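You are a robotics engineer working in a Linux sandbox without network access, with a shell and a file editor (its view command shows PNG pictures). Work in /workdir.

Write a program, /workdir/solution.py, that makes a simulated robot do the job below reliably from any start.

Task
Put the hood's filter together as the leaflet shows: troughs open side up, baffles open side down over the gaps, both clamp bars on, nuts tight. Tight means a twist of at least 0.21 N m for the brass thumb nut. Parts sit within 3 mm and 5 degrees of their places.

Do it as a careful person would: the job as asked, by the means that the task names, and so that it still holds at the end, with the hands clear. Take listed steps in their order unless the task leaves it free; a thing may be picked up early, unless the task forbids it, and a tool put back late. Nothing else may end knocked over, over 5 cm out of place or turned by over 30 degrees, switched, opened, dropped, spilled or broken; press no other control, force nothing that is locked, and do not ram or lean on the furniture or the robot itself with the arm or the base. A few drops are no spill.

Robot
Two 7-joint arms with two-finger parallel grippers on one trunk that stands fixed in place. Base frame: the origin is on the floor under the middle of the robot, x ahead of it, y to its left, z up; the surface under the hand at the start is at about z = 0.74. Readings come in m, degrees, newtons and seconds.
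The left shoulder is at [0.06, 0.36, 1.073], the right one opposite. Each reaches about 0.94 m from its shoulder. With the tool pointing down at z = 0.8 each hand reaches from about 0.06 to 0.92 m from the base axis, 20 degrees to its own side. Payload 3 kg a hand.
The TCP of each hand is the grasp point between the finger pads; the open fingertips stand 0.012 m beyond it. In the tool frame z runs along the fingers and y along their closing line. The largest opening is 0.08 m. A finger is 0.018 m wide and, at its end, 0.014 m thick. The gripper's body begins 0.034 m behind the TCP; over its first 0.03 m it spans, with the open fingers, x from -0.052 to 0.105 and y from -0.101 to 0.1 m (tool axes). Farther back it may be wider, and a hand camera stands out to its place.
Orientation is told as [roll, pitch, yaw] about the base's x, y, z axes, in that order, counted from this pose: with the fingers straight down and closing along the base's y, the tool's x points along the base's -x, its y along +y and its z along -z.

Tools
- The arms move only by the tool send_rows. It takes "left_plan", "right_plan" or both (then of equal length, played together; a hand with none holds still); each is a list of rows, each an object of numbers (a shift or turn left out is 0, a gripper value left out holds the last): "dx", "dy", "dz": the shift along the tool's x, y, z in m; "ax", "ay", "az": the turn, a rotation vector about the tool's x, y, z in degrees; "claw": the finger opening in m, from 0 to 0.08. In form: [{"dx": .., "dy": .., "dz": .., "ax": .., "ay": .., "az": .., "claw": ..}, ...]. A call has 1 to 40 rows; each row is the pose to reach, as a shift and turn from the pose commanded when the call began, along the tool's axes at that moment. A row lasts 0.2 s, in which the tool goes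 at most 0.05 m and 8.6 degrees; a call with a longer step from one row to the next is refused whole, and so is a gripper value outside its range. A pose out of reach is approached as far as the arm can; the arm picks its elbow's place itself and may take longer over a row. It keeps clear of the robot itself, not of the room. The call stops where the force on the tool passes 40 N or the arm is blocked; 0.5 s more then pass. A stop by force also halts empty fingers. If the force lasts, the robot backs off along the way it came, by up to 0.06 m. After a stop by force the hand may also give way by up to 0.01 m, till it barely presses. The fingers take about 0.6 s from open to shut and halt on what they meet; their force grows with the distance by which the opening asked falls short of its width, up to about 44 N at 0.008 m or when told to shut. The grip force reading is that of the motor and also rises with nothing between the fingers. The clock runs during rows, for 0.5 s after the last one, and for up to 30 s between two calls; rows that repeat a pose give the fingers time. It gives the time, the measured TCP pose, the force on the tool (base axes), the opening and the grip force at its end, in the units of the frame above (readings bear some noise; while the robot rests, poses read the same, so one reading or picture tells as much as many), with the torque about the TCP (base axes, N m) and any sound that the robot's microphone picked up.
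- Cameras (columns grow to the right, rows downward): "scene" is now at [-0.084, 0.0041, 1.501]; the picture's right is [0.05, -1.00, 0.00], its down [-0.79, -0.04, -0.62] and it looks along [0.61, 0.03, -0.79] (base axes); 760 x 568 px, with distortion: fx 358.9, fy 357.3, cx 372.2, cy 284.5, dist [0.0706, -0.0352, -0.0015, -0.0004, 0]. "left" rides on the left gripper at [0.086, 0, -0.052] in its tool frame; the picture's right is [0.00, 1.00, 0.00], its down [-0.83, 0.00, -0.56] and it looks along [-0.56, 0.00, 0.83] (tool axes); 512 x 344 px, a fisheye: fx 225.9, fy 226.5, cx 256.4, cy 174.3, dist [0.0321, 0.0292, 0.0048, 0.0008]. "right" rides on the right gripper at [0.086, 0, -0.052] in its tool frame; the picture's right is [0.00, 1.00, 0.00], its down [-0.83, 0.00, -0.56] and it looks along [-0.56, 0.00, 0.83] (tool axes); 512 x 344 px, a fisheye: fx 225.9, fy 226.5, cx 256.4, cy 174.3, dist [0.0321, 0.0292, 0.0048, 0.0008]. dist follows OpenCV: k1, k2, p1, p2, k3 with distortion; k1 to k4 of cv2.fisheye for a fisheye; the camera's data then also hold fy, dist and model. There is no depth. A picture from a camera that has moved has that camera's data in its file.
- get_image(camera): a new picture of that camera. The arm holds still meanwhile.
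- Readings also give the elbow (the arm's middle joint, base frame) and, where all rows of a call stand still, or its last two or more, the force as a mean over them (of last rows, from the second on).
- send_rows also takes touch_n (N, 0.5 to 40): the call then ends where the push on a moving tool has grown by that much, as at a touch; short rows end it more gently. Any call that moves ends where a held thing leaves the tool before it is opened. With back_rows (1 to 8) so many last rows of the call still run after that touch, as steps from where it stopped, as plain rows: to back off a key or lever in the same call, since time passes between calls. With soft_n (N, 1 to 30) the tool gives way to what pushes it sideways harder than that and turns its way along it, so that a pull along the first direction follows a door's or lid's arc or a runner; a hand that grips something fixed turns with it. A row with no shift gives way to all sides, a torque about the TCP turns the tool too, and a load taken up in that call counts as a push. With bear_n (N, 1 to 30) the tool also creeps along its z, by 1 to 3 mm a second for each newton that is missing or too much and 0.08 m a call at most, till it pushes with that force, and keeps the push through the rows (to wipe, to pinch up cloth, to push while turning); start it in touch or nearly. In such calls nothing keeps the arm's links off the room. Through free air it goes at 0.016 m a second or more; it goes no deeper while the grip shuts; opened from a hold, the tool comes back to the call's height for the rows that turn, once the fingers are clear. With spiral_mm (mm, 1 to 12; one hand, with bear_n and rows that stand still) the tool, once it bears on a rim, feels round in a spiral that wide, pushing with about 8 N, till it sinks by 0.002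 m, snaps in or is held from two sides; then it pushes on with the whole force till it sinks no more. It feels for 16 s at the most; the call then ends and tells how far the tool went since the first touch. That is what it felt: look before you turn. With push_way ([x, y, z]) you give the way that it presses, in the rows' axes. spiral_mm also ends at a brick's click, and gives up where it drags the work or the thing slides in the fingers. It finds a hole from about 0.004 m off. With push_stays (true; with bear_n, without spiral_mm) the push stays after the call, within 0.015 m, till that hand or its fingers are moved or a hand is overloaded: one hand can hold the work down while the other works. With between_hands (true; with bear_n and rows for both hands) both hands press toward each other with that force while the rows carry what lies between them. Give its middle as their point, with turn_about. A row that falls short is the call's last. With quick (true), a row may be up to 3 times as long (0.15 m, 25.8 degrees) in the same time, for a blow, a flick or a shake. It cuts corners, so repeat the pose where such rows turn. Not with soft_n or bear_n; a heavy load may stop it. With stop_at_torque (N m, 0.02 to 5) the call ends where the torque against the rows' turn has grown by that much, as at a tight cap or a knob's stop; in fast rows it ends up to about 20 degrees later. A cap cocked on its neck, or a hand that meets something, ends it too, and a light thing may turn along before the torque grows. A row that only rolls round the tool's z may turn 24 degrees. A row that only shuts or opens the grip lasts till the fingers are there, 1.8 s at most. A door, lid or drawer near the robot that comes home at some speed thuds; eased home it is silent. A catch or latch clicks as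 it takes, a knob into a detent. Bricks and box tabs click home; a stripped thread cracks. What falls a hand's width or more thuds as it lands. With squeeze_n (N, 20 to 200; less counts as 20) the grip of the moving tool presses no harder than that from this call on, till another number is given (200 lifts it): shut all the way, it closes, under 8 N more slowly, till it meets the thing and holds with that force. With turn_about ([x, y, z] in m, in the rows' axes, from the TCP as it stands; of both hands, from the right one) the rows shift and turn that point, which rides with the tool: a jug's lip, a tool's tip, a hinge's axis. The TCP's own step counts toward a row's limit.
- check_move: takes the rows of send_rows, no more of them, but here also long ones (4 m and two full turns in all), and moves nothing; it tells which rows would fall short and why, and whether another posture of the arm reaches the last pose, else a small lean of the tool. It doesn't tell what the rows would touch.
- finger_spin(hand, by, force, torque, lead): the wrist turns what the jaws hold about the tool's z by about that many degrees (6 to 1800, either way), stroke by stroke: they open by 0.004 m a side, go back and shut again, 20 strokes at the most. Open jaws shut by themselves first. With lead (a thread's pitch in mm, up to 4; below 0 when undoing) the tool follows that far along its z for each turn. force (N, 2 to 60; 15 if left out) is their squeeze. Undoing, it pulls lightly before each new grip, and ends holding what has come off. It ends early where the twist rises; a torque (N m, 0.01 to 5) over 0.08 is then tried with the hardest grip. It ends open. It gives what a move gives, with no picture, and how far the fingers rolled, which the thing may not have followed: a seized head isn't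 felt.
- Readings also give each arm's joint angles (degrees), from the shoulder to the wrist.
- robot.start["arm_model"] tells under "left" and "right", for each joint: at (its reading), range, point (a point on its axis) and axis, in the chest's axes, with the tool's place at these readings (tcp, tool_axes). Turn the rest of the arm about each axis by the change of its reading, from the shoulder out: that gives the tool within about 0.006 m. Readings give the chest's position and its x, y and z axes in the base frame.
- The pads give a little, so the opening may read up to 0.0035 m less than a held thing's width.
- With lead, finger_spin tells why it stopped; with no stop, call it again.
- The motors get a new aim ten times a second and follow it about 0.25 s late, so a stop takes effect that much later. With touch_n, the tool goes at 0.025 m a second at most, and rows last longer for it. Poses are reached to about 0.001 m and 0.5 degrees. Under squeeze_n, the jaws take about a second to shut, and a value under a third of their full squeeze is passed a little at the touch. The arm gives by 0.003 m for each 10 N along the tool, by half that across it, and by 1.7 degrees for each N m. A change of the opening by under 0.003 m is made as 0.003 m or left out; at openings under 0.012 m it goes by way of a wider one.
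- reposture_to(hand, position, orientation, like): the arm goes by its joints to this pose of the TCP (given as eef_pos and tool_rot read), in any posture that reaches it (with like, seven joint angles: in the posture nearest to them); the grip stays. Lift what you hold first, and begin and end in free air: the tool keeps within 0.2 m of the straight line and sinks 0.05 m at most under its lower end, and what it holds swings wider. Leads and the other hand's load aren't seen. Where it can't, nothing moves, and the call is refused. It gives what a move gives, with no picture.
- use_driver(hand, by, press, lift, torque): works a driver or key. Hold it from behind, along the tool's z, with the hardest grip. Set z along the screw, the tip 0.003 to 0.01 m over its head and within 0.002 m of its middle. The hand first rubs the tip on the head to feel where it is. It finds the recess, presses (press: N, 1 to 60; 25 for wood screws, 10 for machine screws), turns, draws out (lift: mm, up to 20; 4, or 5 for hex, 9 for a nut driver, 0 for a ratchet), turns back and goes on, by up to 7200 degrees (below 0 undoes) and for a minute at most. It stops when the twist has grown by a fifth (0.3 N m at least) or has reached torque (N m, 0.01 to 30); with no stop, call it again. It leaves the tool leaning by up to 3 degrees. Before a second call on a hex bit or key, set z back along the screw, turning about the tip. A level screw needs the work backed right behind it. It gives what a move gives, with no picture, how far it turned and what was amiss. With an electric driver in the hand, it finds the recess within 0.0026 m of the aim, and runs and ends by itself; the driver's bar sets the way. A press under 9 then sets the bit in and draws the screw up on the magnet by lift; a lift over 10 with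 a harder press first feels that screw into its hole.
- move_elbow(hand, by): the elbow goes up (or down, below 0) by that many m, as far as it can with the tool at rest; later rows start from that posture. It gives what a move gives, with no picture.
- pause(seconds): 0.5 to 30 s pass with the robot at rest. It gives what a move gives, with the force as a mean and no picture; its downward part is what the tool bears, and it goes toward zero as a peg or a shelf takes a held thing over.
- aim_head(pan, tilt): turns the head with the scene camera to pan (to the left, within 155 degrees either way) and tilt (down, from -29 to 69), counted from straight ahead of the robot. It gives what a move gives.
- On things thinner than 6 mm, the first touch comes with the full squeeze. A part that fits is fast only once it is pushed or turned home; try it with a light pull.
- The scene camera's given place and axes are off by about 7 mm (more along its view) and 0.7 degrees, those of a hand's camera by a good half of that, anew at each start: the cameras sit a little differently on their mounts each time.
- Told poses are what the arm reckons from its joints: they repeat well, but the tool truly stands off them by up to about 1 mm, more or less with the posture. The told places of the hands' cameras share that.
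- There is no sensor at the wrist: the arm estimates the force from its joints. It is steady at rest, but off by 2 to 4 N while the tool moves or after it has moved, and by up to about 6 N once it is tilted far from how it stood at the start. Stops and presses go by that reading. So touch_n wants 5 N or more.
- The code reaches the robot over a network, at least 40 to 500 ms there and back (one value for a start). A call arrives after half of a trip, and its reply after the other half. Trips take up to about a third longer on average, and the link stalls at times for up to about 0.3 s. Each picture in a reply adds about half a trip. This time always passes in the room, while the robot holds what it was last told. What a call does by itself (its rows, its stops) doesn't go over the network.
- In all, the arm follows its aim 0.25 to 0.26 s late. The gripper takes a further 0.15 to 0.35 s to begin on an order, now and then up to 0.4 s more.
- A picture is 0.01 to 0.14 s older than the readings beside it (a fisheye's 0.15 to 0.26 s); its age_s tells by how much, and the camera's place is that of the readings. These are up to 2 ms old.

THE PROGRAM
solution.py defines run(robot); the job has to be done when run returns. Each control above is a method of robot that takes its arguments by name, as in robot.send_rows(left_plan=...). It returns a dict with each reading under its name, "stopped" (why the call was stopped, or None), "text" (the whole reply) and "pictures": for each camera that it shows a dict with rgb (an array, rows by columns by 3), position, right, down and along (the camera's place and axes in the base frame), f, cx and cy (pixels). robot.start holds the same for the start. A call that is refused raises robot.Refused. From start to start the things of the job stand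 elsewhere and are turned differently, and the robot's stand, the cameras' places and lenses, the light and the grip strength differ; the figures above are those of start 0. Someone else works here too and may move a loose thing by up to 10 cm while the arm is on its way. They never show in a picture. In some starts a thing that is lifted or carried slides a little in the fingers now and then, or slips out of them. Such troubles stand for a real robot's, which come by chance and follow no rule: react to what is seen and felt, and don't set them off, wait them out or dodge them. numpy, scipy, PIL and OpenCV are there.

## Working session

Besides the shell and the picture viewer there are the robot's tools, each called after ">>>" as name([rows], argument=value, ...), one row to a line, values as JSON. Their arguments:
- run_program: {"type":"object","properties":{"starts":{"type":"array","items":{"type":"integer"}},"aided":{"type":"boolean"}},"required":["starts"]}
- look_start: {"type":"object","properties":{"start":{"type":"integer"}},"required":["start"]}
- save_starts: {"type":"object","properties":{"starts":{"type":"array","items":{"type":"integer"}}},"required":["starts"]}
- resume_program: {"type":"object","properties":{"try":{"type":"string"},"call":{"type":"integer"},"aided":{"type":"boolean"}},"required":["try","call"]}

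Start 0 reads:
t: 0.0
left_eef_pos: [0.5337, 0.2653, 1.034]
left_tool_rot: [0.0, 0.0, 0.0]
left_ft_force: [0.0, 0.0, 0.0]
left_torque: [0.0, 0.0, 0.0]
left_width: 0.08
left_grip_force: 0.0
left_joint angles: [6.7, -8.5, 4.5, 134.2, 0.8, 54.3, 10.7]
left_elbow: [0.0928, 0.35, 1.398]
right_eef_pos: [0.6523, -0.1619, 0.9848]
right_tool_rot: [0.0, 0.0, 0.0]
right_ft_force: [0.0, 0.0, 0.0]
right_torque: [0.0, 0.0, 0.0]
right_width: 0.08
right_grip_force: 0.0
right_joint angles: [12.8, 18.1, 6.2, 107.5, -2.4, 54.5, 20.1]
right_elbow: [0.23, -0.312, 1.348]
chest position: [0.0002, 0.0001, 1.073]
chest axes: [[1.0, 0.0, 0.0], [0.0, 1.0, 0.0], [0.0, 0.0, 1.0]]
head pan, tilt: [2.9, 52.0]
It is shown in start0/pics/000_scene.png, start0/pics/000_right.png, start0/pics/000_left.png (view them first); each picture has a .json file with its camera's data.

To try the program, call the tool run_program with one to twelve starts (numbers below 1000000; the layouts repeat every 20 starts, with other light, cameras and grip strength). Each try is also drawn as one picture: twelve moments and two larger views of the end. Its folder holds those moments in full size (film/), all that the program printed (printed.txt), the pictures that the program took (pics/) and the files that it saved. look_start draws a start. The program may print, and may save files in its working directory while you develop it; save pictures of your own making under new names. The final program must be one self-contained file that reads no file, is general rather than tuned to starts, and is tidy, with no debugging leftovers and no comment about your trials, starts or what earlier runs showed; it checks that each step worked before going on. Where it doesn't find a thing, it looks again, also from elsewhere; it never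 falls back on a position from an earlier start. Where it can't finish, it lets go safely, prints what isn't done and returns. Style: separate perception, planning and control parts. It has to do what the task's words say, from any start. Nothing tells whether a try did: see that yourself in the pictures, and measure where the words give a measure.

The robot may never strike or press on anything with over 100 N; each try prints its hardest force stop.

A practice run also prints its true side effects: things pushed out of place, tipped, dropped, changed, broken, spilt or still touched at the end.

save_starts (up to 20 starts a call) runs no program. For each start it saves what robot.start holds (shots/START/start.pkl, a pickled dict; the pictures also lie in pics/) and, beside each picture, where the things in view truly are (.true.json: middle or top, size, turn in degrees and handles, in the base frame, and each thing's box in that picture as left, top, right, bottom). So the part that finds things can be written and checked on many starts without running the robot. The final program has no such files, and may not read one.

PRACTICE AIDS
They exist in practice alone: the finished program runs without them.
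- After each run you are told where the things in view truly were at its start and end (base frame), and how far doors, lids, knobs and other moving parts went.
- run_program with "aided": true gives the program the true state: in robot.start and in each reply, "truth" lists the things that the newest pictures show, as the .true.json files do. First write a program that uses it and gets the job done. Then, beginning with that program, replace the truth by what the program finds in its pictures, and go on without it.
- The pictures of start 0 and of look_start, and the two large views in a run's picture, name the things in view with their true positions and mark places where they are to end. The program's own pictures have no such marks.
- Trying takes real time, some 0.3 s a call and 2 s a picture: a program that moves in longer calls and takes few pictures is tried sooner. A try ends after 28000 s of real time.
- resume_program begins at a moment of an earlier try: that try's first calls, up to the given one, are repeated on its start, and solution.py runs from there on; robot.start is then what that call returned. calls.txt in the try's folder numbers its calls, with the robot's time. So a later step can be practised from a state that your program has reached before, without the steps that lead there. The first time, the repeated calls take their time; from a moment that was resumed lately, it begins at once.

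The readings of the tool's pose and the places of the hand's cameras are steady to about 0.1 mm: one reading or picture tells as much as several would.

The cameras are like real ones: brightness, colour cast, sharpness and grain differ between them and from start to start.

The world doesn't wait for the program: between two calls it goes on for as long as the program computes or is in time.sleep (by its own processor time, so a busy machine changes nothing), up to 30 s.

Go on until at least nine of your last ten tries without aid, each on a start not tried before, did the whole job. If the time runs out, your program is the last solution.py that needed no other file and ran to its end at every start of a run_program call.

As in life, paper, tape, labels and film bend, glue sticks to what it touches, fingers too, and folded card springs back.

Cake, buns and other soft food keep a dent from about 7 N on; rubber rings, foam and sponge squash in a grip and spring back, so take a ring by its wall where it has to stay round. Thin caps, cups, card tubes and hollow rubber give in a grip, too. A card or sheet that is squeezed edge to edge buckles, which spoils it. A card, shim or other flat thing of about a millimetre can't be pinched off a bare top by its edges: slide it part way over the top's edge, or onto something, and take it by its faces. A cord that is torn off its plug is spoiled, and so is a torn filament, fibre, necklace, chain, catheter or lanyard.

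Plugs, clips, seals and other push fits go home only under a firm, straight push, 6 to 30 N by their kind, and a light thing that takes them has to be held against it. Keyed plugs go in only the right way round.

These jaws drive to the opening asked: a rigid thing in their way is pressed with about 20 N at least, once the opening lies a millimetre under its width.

```bash
cd /workdir; ls -laR . | head -50; nproc; free -g; python3 -c "import cv2, scipy, numpy, sys; print(cv2.__version__, scipy.__version__, numpy.__version__, sys.version)"; cat start0/pics/*.json
```

```text
.:
total 16
drwxr-xr-x  4 agent agent 4096 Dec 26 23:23 .
drwxr-xr-x 22 root  root  4096 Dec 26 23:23 ..
drwxr-xr-x  2 agent agent 4096 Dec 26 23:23 pics
drwxr-xr-x  3 agent agent 4096 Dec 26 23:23 start0

./pics:
total 8
drwxr-xr-x 2 agent agent 4096 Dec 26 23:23 .
drwxr-xr-x 4 agent agent 4096 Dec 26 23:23 ..

./start0:
total 12
drwxr-xr-x 3 agent agent 4096 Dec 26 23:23 .
drwxr-xr-x 4 agent agent 4096 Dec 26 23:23 ..
drwxr-xr-x 2 agent agent 4096 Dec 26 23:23 pics

./start0/pics:
total 1116
drwxr-xr-x 2 agent agent   4096 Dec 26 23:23 .
drwxr-xr-x 3 agent agent   4096 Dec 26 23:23 ..
-rw-r--r-- 1 agent agent    271 Jan  1  1970 000_left.json
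-rw-r--r-- 1 agent agent 275888 Jan  1  1970 000_left.png
-rw-r--r-- 1 agent agent    273 Jan  1  1970 000_right.json
-rw-r--r-- 1 agent agent 279863 Jan  1  1970 000_right.png
-rw-r--r-- 1 agent agent    276 Jan  1  1970 000_scene.json
-rw-r--r-- 1 agent agent 557420 Jan  1  1970 000_scene.png
2
               total        used        free      shared  buff/cache   available
Mem:               3           0           3           0           0           3
Swap:              0           0           0
4.12.0 1.16.1 2.3.5 3.13.15 (main, Aug  5 2026, 12:25:43) [GCC 15.3.0]
{"position": [0.4471, 0.2659, 1.0865], "right": [-0.001, 1.0, -0.0011], "down": [0.8255, 0.0014, 0.5644], "along": [0.5644, -0.0004, -0.8255], "f": 225.9, "cx": 256.4, "cy": 174.3, "fy": 226.5, "dist": [0.0321, 0.0292, 0.0048, 0.0008], "model": "fisheye", "age_s": 0.171}{"position": [0.5652, -0.1628, 1.0374], "right": [-0.0008, 1.0, -0.0013], "down": [0.8261, 0.0015, 0.5635], "along": [0.5635, -0.0007, -0.8261], "f": 225.9, "cx": 256.4, "cy": 174.3, "fy": 226.5, "dist": [0.0321, 0.0292, 0.0048, 0.0008], "model": "fisheye", "age_s": 0.223}{"position": [-0.084, 0.0041, 1.501], "right": [0.0512, -0.9987, 0.0], "down": [-0.7872, -0.0403, -0.6154], "along": [0.6146, 0.0315, -0.7882], "f": 358.9, "cx": 372.2, "cy": 284.5, "fy": 357.3, "dist": [0.0706, -0.0352, -0.0015, -0.0004, 0], "model": "radial", "age_s": 0.03}
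```

View /workdir/start0/pics/000_scene.png

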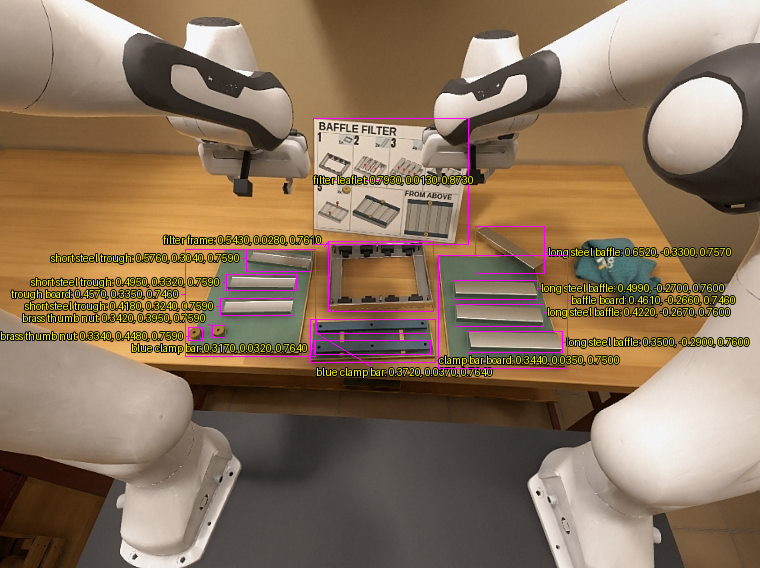

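View /workdir/start0/pics/000_right.png

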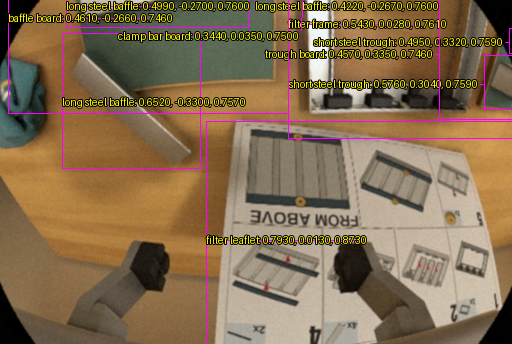

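View /workdir/start0/pics/000_left.png

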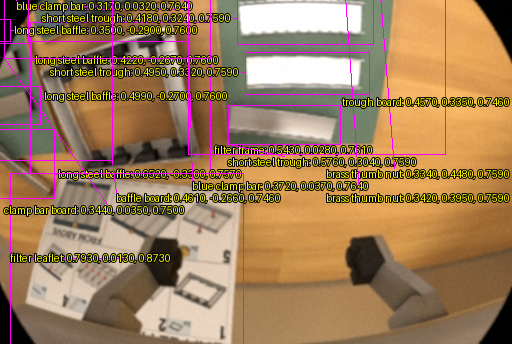

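>>> save_starts(starts=[0,1,2,3,4,5,6,7,8,9,10,11,12,13,14,15,16,17,18,19])

```text
shots/0: start.pkl, pics/000_scene.true.json, pics/000_right.true.json, pics/000_left.true.json
shots/1: start.pkl, pics/000_scene.true.json, pics/000_right.true.json, pics/000_left.true.json
shots/2: start.pkl, pics/000_scene.true.json, pics/000_right.true.json, pics/000_left.true.json
shots/3: start.pkl, pics/000_scene.true.json, pics/000_right.true.json, pics/000_left.true.json
shots/4: start.pkl, pics/000_scene.true.json, pics/000_right.true.json, pics/000_left.true.json
shots/5: start.pkl, pics/000_scene.true.json, pics/000_right.true.json, pics/000_left.true.json
shots/6: start.pkl, pics/000_scene.true.json, pics/000_right.true.json, pics/000_left.true.json
shots/7: start.pkl, pics/000_scene.true.json, pics/000_right.true.json, pics/000_left.true.json
shots/8: start.pkl, pics/000_scene.true.json, pics/000_right.true.json, pics/000_left.true.json
shots/9: start.pkl, pics/000_scene.true.json, pics/000_right.true.json, pics/000_left.true.json
shots/10: start.pkl, pics/000_scene.true.json, pics/000_right.true.json, pics/000_left.true.json
shots/11: start.pkl, pics/000_scene.true.json, pics/000_right.true.json, pics/000_left.true.json
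shots/12: start.pkl, pics/000_scene.true.json, pics/000_right.true.json, pics/000_left.true.json
shots/13: start.pkl, pics/000_scene.true.json, pics/000_right.true.json, pics/000_left.true.json
shots/14: start.pkl, pics/000_scene.true.json, pics/000_right.true.json, pics/000_left.true.json
shots/15: start.pkl, pics/000_scene.true.json, pics/000_right.true.json, pics/000_left.true.json
shots/16: start.pkl, pics/000_scene.true.json, pics/000_right.true.json, pics/000_left.true.json
shots/17: start.pkl, pics/000_scene.true.json, pics/000_right.true.json, pics/000_left.true.json
shots/18: start.pkl, pics/000_scene.true.json, pics/000_right.true.json, pics/000_left.true.json
shots/19: start.pkl, pics/000_scene.true.json, pics/000_right.true.json, pics/000_left.true.json
```

```bash
cd /workdir; ls shots/0 shots/0/pics; cat shots/0/pics/000_scene.true.json; echo; python3 -c "
import pickle
d=pickle.load(open('shots/0/start.pkl','rb'))
for k,v in d.items():
    if k=='pictures':
        for c,p in v.items(): print(c,{a:(b if a!='rgb' else b.shape) for a,b in p.items()})
    else: print(k,repr(v))
"
```

```text
shots/0:
pics
start.pkl

shots/0/pics:
000_left.json
000_left.png
000_left.true.json
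000_right.json
000_right.png
000_right.true.json
000_scene.json
000_scene.png
000_scene.true.json
{"time_s": 0.0, "things": [{"name": "filter frame", "centre": [0.543, 0.028, 0.761], "size": [0.262, 0.212, 0.042], "yaw": -85.0, "tilt": 0, "foot_top_z": [0.74, 0.782], "box": [328, 241, 433, 311]}, {"name": "short steel trough", "centre": [0.576, 0.304, 0.759], "size": [0.042, 0.168, 0.014], "yaw": -6.0, "tilt": 0, "foot_top_z": [0.752, 0.766], "box": [246, 249, 311, 271]}, {"name": "short steel trough", "centre": [0.495, 0.332, 0.759], "size": [0.042, 0.168, 0.014], "yaw": 2.0, "tilt": 0, "foot_top_z": [0.752, 0.766], "box": [226, 274, 296, 290]}, {"name": "short steel trough", "centre": [0.418, 0.324, 0.759], "size": [0.042, 0.168, 0.014], "yaw": 4.0, "tilt": 0, "foot_top_z": [0.752, 0.766], "box": [220, 298, 293, 315]}, {"name": "long steel baffle", "centre": [0.652, -0.33, 0.757], "size": [0.042, 0.2, 0.016], "yaw": -52.0, "tilt": 6, "foot_top_z": [0.74, 0.775], "box": [475, 226, 544, 273]}, {"name": "long steel baffle", "centre": [0.499, -0.27, 0.76], "size": [0.042, 0.2, 0.016], "yaw": 1.0, "tilt": 0, "foot_top_z": [0.752, 0.768], "box": [453, 280, 537, 299]}, {"name": "long steel baffle", "centre": [0.422, -0.267, 0.76], "size": [0.042, 0.2, 0.016], "yaw": 0.0, "tilt": 0, "foot_top_z": [0.752, 0.768], "box": [455, 304, 543, 326]}, {"name": "long steel baffle", "centre": [0.35, -0.29, 0.76], "size": [0.042, 0.2, 0.016], "yaw": -178.0, "tilt": 0, "foot_top_z": [0.752, 0.768], "box": [467, 331, 562, 352]}, {"name": "blue clamp bar", "centre": [0.317, 0.032, 0.764], "size": [0.262, 0.023, 0.008], "yaw": -85.0, "tilt": 0, "foot_top_z": [0.76, 0.768], "box": [314, 340, 430, 354]}, {"name": "blue clamp bar", "centre": [0.372, 0.037, 0.764], "size": [0.262, 0.023, 0.008], "yaw":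 -85.0, "tilt": 0, "foot_top_z": [0.76, 0.768], "box": [316, 319, 427, 333]}, {"name": "brass thumb nut", "centre": [0.334, 0.448, 0.759], "size": [0.028, 0.027, 0.014], "yaw": -118.0, "tilt": 0, "foot_top_z": [0.752, 0.766], "box": [188, 327, 202, 340]}, {"name": "brass thumb nut", "centre": [0.342, 0.395, 0.759], "size": [0.028, 0.027, 0.014], "yaw": -71.0, "tilt": 0, "foot_top_z": [0.752, 0.766], "box": [212, 325, 225, 337]}, {"name": "filter leaflet", "centre": [0.793, 0.013, 0.873], "size": [0.42, 0.193, 0.265], "yaw": -96.0, "tilt": 0, "foot_top_z": [0.74, 1.005], "box": [313, 118, 468, 244]}, {"name": "trough board", "centre": [0.457, 0.335, 0.746], "size": [0.256, 0.326, 0.012], "yaw": -88.0, "tilt": 0, "foot_top_z": [0.74, 0.752], "box": [185, 249, 315, 356]}, {"name": "baffle board", "centre": [0.461, -0.266, 0.746], "size": [0.256, 0.326, 0.012], "yaw": -89.0, "tilt": 0, "foot_top_z": [0.74, 0.752], "box": [438, 255, 567, 368]}, {"name": "clamp bar board", "centre": [0.344, 0.035, 0.75], "size": [0.286, 0.101, 0.02], "yaw": -85.0, "tilt": 0, "foot_top_z": [0.74, 0.76], "box": [310, 319, 435, 362]}]}
stopped None
text 't: 0.0\nleft_eef_pos: [0.5337, 0.2653, 1.034]\nleft_tool_rot: [0.0, 0.0, 0.0]\nleft_ft_force: [0.0, 0.0, 0.0]\nleft_torque: [0.0, 0.0, 0.0]\nleft_width: 0.08\nleft_grip_force: 0.0\nleft_joint angles: [6.7, -8.5, 4.5, 134.2, 0.8, 54.3, 10.7]\nleft_elbow: [0.0928, 0.35, 1.398]\nright_eef_pos: [0.6523, -0.1619, 0.9848]\nright_tool_rot: [0.0, 0.0, 0.0]\nright_ft_force: [0.0, 0.0, 0.0]\nright_torque: [0.0, 0.0, 0.0]\nright_width: 0.08\nright_grip_force: 0.0\nright_joint angles: [12.8, 18.1, 6.2, 107.5, -2.4, 54.5, 20.1]\nright_elbow: [0.23, -0.312, 1.348]\nchest position: [0.0002, 0.0001, 1.073]\nchest axes: [[1.0, 0.0, 0.0], [0.0, 1.0, 0.0], [0.0, 0.0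, 1.0]]\nhead pan, tilt: [2.9, 52.0]'
t 0.0
left_eef_pos [0.5337, 0.2653, 1.034]
left_tool_rot [0.0, 0.0, 0.0]
left_ft_force [0.0, 0.0, 0.0]
left_torque [0.0, 0.0, 0.0]
left_width 0.08
left_grip_force 0.0
left_joint angles [6.7, -8.5, 4.5, 134.2, 0.8, 54.3, 10.7]
left_elbow [0.0928, 0.35, 1.398]
right_eef_pos [0.6523, -0.1619, 0.9848]
right_tool_rot [0.0, 0.0, 0.0]
right_ft_force [0.0, 0.0, 0.0]
right_torque [0.0, 0.0, 0.0]
right_width 0.08
right_grip_force 0.0
right_joint angles [12.8, 18.1, 6.2, 107.5, -2.4, 54.5, 20.1]
right_elbow [0.23, -0.312, 1.348]
chest position [0.0002, 0.0001, 1.073]
chest axes [[1.0, 0.0, 0.0], [0.0, 1.0, 0.0], [0.0, 0.0, 1.0]]
head pan, tilt [2.9, 52.0]
scene {'position': array([-0.084 ,  0.0041,  1.501 ]), 'right': array([ 0.0512, -0.9987,  0.    ]), 'down': array([-0.7872, -0.0403, -0.6154]), 'along': array([ 0.6146,  0.0315, -0.7882]), 'f': 358.9, 'cx': 372.2, 'cy': 284.5, 'fy': 357.3, 'dist': array([ 0.0706, -0.0352, -0.0015, -0.0004,  0.    ]), 'model': 'radial', 'age_s': 0.03, 'rgb': (568, 760, 3)}
right {'position': array([ 0.5652, -0.1628,  1.0374]), 'right': array([-8.0e-04,  1.0e+00, -1.3e-03]), 'down': array([0.8261, 0.0015, 0.5635]), 'along': array([ 5.635e-01, -7.000e-04, -8.261e-01]), 'f': 225.9, 'cx': 256.4, 'cy': 174.3, 'fy': 226.5, 'dist': array([0.0321, 0.0292, 0.0048, 0.0008]), 'model': 'fisheye', 'age_s': 0.223, 'rgb': (344, 512, 3)}
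left {'position': array([0.4471, 0.2659, 1.0865]), 'right': array([-0.001 ,  1.    , -0.0011]), 'down': array([0.8255, 0.0014, 0.5644]), 'along': array([ 5.644e-01, -4.000e-04, -8.255e-01]), 'f': 225.9, 'cx': 256.4, 'cy': 174.3, 'fy': 226.5, 'dist': array([0.0321, 0.0292, 0.0048, 0.0008]), 'model': 'fisheye', 'age_s': 0.171, 'rgb': (344, 512, 3)}
arm_model {'left': {'at': [6.71, -8.53, 4.48, 134.17, 0.81, 54.33, 10.66], 'range': [[-164.0, 164.0], [-99.0, 99.0], [-164.0, 164.0], [6.0, 174.0], [-164.0, 164.0], [-33.0, 179.0], [-209.0, 119.0]], 'point': [[0.06, 0.36, 0.0], [0.06, 0.36, 0.0], [0.0134, 0.3655, 0.3125], [0.0935, 0.3496, 0.3247], [0.4471, 0.2818, 0.1679], [0.4471, 0.2818, 0.1679], [0.5336, 0.2655, 0.0609]], 'axis': [[0.0, 0.0, -1.0], [0.1169, 0.9931, 0.0], [0.1473, -0.0173, -0.9889], [0.1932, 0.9811, 0.0116], [-0.7985, 0.1504, 0.583], [0.1851, 0.9827, 0.0001], [-0.0002, 0.0, 1.0]], 'slides': [False, False, False, False, False, False, False], 'tcp': [0.5336, 0.2655, -0.0391], 'tool_axes': [[-1.0, 0.0001, -0.0002], [0.0001, 1.0, 0.0], [0.0002, 0.0, -1.0]]}, 'right': {'at': [12.77, 18.15, 6.21, 107.47, -2.36, 54.54, 20.07], 'range': [[-164.0, 164.0], [-99.0, 99.0], [-164.0, 164.0], [6.0, 174.0], [-164.0, 164.0], [-33.0, 179.0], [-209.0, 119.0]], 'point': [[0.06, -0.36, 0.0], [0.06, -0.36, 0.0], [0.156, -0.3382, 0.3003], [0.23, -0.3123, 0.2747], [0.5698, -0.1919, 0.1189], [0.5698, -0.1919, 0.1189], [0.6524, -0.1618, 0.0118]], 'axis': [[0.0, 0.0, 1.0], [-0.221, 0.9753, 0.0], [0.3038, 0.0688, 0.9503], [-0.32, 0.9468, 0.0337], [0.7648, 0.2791, -0.5807], [-0.3427, 0.9394, 0.0001], [-0.0007, -0.0001, -1.0]], 'slides': [False, False, False, False, False, False, False], 'tcp': [0.6524, -0.1618, -0.0882], 'tool_axes': [[-1.0, 0.0004, 0.0007], [0.0004, 1.0, -0.0001], [-0.0007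, -0.0001, -1.0]]}}
```

```bash
cd /workdir; mkdir -p tmp; python3 -c "
import pickle, cv2, numpy as np
for g in range(5):
  ims=[]
  for s in range(g*4,g*4+4):
    d=pickle.load(open(f'shots/{s}/start.pkl','rb'))
    im=d['pictures']['scene']['rgb'][90:420,130:650]
    im=cv2.resize(im,None,fx=1.8,fy=1.8,interpolation=cv2.INTER_CUBIC)
    cv2.putText(im,str(s),(10,30),0,1,(255,0,0),2)
    ims.append(im)
  cv2.imwrite(f'tmp/m{g}.png',np.vstack([np.hstack(ims[:2]),np.hstack(ims[2:])])[...,::-1])
"
python3 -c "
import json
for s in range(20):
    print('--',s)
    for t in json.load(open(f'shots/{s}/pics/000_scene.true.json'))['things']:
        print('  ',t['name'],t['centre'],t['size'],t['yaw'],t['tilt'],t['foot_top_z'], {k:v for k,v in t.items() if k not in ('name','centre','size','yaw','tilt','foot_top_z','box')} or '')
"
```

```text
-- 0
   filter frame [0.543, 0.028, 0.761] [0.262, 0.212, 0.042] -85.0 0 [0.74, 0.782] 
   short steel trough [0.576, 0.304, 0.759] [0.042, 0.168, 0.014] -6.0 0 [0.752, 0.766] 
   short steel trough [0.495, 0.332, 0.759] [0.042, 0.168, 0.014] 2.0 0 [0.752, 0.766] 
   short steel trough [0.418, 0.324, 0.759] [0.042, 0.168, 0.014] 4.0 0 [0.752, 0.766] 
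   long steel baffle [0.652, -0.33, 0.757] [0.042, 0.2, 0.016] -52.0 6 [0.74, 0.775] 
   long steel baffle [0.499, -0.27, 0.76] [0.042, 0.2, 0.016] 1.0 0 [0.752, 0.768] 
   long steel baffle [0.422, -0.267, 0.76] [0.042, 0.2, 0.016] 0.0 0 [0.752, 0.768] 
   long steel baffle [0.35, -0.29, 0.76] [0.042, 0.2, 0.016] -178.0 0 [0.752, 0.768] 
   blue clamp bar [0.317, 0.032, 0.764] [0.262, 0.023, 0.008] -85.0 0 [0.76, 0.768] 
   blue clamp bar [0.372, 0.037, 0.764] [0.262, 0.023, 0.008] -85.0 0 [0.76, 0.768] 
   brass thumb nut [0.334, 0.448, 0.759] [0.028, 0.027, 0.014] -118.0 0 [0.752, 0.766] 
   brass thumb nut [0.342, 0.395, 0.759] [0.028, 0.027, 0.014] -71.0 0 [0.752, 0.766] 
   filter leaflet [0.793, 0.013, 0.873] [0.42, 0.193, 0.265] -96.0 0 [0.74, 1.005] 
   trough board [0.457, 0.335, 0.746] [0.256, 0.326, 0.012] -88.0 0 [0.74, 0.752] 
   baffle board [0.461, -0.266, 0.746] [0.256, 0.326, 0.012] -89.0 0 [0.74, 0.752] 
   clamp bar board [0.344, 0.035, 0.75] [0.286, 0.101, 0.02] -85.0 0 [0.74, 0.76] 
-- 1
   filter frame [0.643, 0.034, 0.761] [0.262, 0.212, 0.042] -90.0 0 [0.74, 0.782] 
   short steel trough [0.685, 0.33, 0.759] [0.042, 0.168, 0.014] -2.0 0 [0.752, 0.766] 
   short steel trough [0.607, 0.381, 0.759] [0.042, 0.168, 0.014] 7.0 0 [0.752, 0.766] 
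   short steel trough [0.455, 0.432, 0.759] [0.042, 0.168, 0.014] 114.0 0 [0.752, 0.766] 
   long steel baffle [0.741, -0.367, 0.754] [0.042, 0.2, 0.016] 4.0 18 [0.74, 0.768] 
   long steel baffle [0.605, -0.35, 0.76] [0.042, 0.2, 0.016] -176.0 0 [0.752, 0.768] 
   long steel baffle [0.519, -0.313, 0.76] [0.042, 0.2, 0.016] 5.0 0 [0.752, 0.768] 
   long steel baffle [0.399, -0.342, 0.754] [0.042, 0.2, 0.016] -167.0 18 [0.74, 0.768] 
   blue clamp bar [0.414, 0.031, 0.764] [0.262, 0.023, 0.008] -92.0 0 [0.76, 0.768] 
   blue clamp bar [0.47, 0.03, 0.764] [0.262, 0.023, 0.008] -92.0 0 [0.76, 0.768] 
   brass thumb nut [0.514, 0.234, 0.759] [0.028, 0.027, 0.014] -158.0 0 [0.752, 0.766] 
   brass thumb nut [0.463, 0.336, 0.759] [0.028, 0.027, 0.014] -60.0 0 [0.752, 0.766] 
   baffle board [0.557, -0.309, 0.746] [0.256, 0.326, 0.012] -84.0 0 [0.74, 0.752] 
   trough board [0.57, 0.33, 0.746] [0.256, 0.326, 0.012] -90.0 0 [0.74, 0.752] 
   clamp bar board [0.442, 0.031, 0.75] [0.286, 0.101, 0.02] -92.0 0 [0.74, 0.76] 
   filter leaflet [0.897, 0.012, 0.873] [0.42, 0.193, 0.265] -88.0 0 [0.74, 1.005] 
-- 2
   filter frame [0.601, 0.125, 0.761] [0.262, 0.212, 0.042] -97.0 0 [0.74, 0.782] 
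   short steel trough [0.623, 0.43, 0.759] [0.042, 0.168, 0.014] 1.0 0 [0.752, 0.766] 
   short steel trough [0.547, 0.421, 0.759] [0.042, 0.168, 0.014] 3.0 0 [0.752, 0.766] 
   short steel trough [0.47, 0.413, 0.759] [0.042, 0.168, 0.014] 5.0 0 [0.752, 0.766] 
   long steel baffle [0.718, -0.235, 0.756] [0.042, 0.2, 0.016] -99.0 5 [0.74, 0.773] 
   long steel baffle [0.545, -0.172, 0.76] [0.042, 0.2, 0.016] 8.0 0 [0.752, 0.768] 
   long steel baffle [0.472, -0.197, 0.76] [0.042, 0.2, 0.016] -2.0 0 [0.752, 0.768] 
   long steel baffle [0.361, -0.223, 0.76] [0.042, 0.2, 0.016] 160.0 0 [0.752, 0.768] 
   blue clamp bar [0.378, 0.13, 0.764] [0.262, 0.023, 0.008] -90.0 0 [0.76, 0.768] 
   blue clamp bar [0.434, 0.13, 0.764] [0.262, 0.023, 0.008] -90.0 0 [0.76, 0.768] 
   brass thumb nut [0.351, 0.46, 0.759] [0.028, 0.027, 0.014] -16.0 0 [0.752, 0.766] 
   brass thumb nut [0.413, 0.374, 0.759] [0.028, 0.027, 0.014] 75.0 0 [0.752, 0.766] 
   trough board [0.508, 0.425, 0.746] [0.256, 0.326, 0.012] -87.0 0 [0.74, 0.752] 
   baffle board [0.511, -0.197, 0.746] [0.256, 0.326, 0.012] -91.0 0 [0.74, 0.752] 
   clamp bar board [0.406, 0.13, 0.75] [0.286, 0.101, 0.02] -90.0 0 [0.74, 0.76] 
-- 3
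   filter frame [0.649, 0.088, 0.761] [0.262, 0.212, 0.042] -87.0 0 [0.74, 0.782] 
   short steel trough [0.685, 0.38, 0.759] [0.042, 0.168, 0.014] -2.0 0 [0.752, 0.766] 
   short steel trough [0.608, 0.375, 0.759] [0.042, 0.168, 0.014] 0.0 0 [0.752, 0.766] 
   short steel trough [0.531, 0.37, 0.759] [0.042, 0.168, 0.014] 2.0 0 [0.752, 0.766] 
   long steel baffle [0.69, -0.256, 0.76] [0.042, 0.2, 0.016] -170.0 0 [0.752, 0.768] 
   long steel baffle [0.605, -0.219, 0.76] [0.042, 0.2, 0.016] -1.0 0 [0.752, 0.768] 
   long steel baffle [0.528, -0.214, 0.76] [0.042, 0.2, 0.016] -2.0 0 [0.752, 0.768] 
   long steel baffle [0.44, -0.294, 0.76] [0.042, 0.2, 0.016] 1.0 0 [0.752, 0.768] 
   blue clamp bar [0.427, 0.081, 0.764] [0.262, 0.023, 0.008] -93.0 0 [0.76, 0.768] 
   blue clamp bar [0.483, 0.078, 0.764] [0.262, 0.023, 0.008] -93.0 0 [0.76, 0.768] 
   brass thumb nut [0.392, 0.374, 0.753] [0.028, 0.027, 0.014] 82.0 90 [0.734, 0.772] 
   brass thumb nut [0.398, 0.28, 0.753] [0.028, 0.027, 0.014] 118.0 63 [0.734, 0.773] 
   baffle board [0.567, -0.214, 0.746] [0.256, 0.326, 0.012] -91.0 0 [0.74, 0.752] 
   trough board [0.57, 0.38, 0.746] [0.256, 0.326, 0.012] -90.0 0 [0.74, 0.752] 
   clamp bar board [0.455, 0.08, 0.75] [0.286, 0.101, 0.02] -93.0 0 [0.74, 0.76] Traceback (most recent call last):
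  File "<string>", line 6, in <module>
    print('  ',t['name'],t['centre'],t['size'],t['yaw'],t['tilt'],t['foot_top_z'], {k:v for k,v in t.items() if k not in ('name','centre','size','yaw','tilt','foot_top_z','box')} or '')
                                     ~^^^^^^^^
KeyError: 'size'
```

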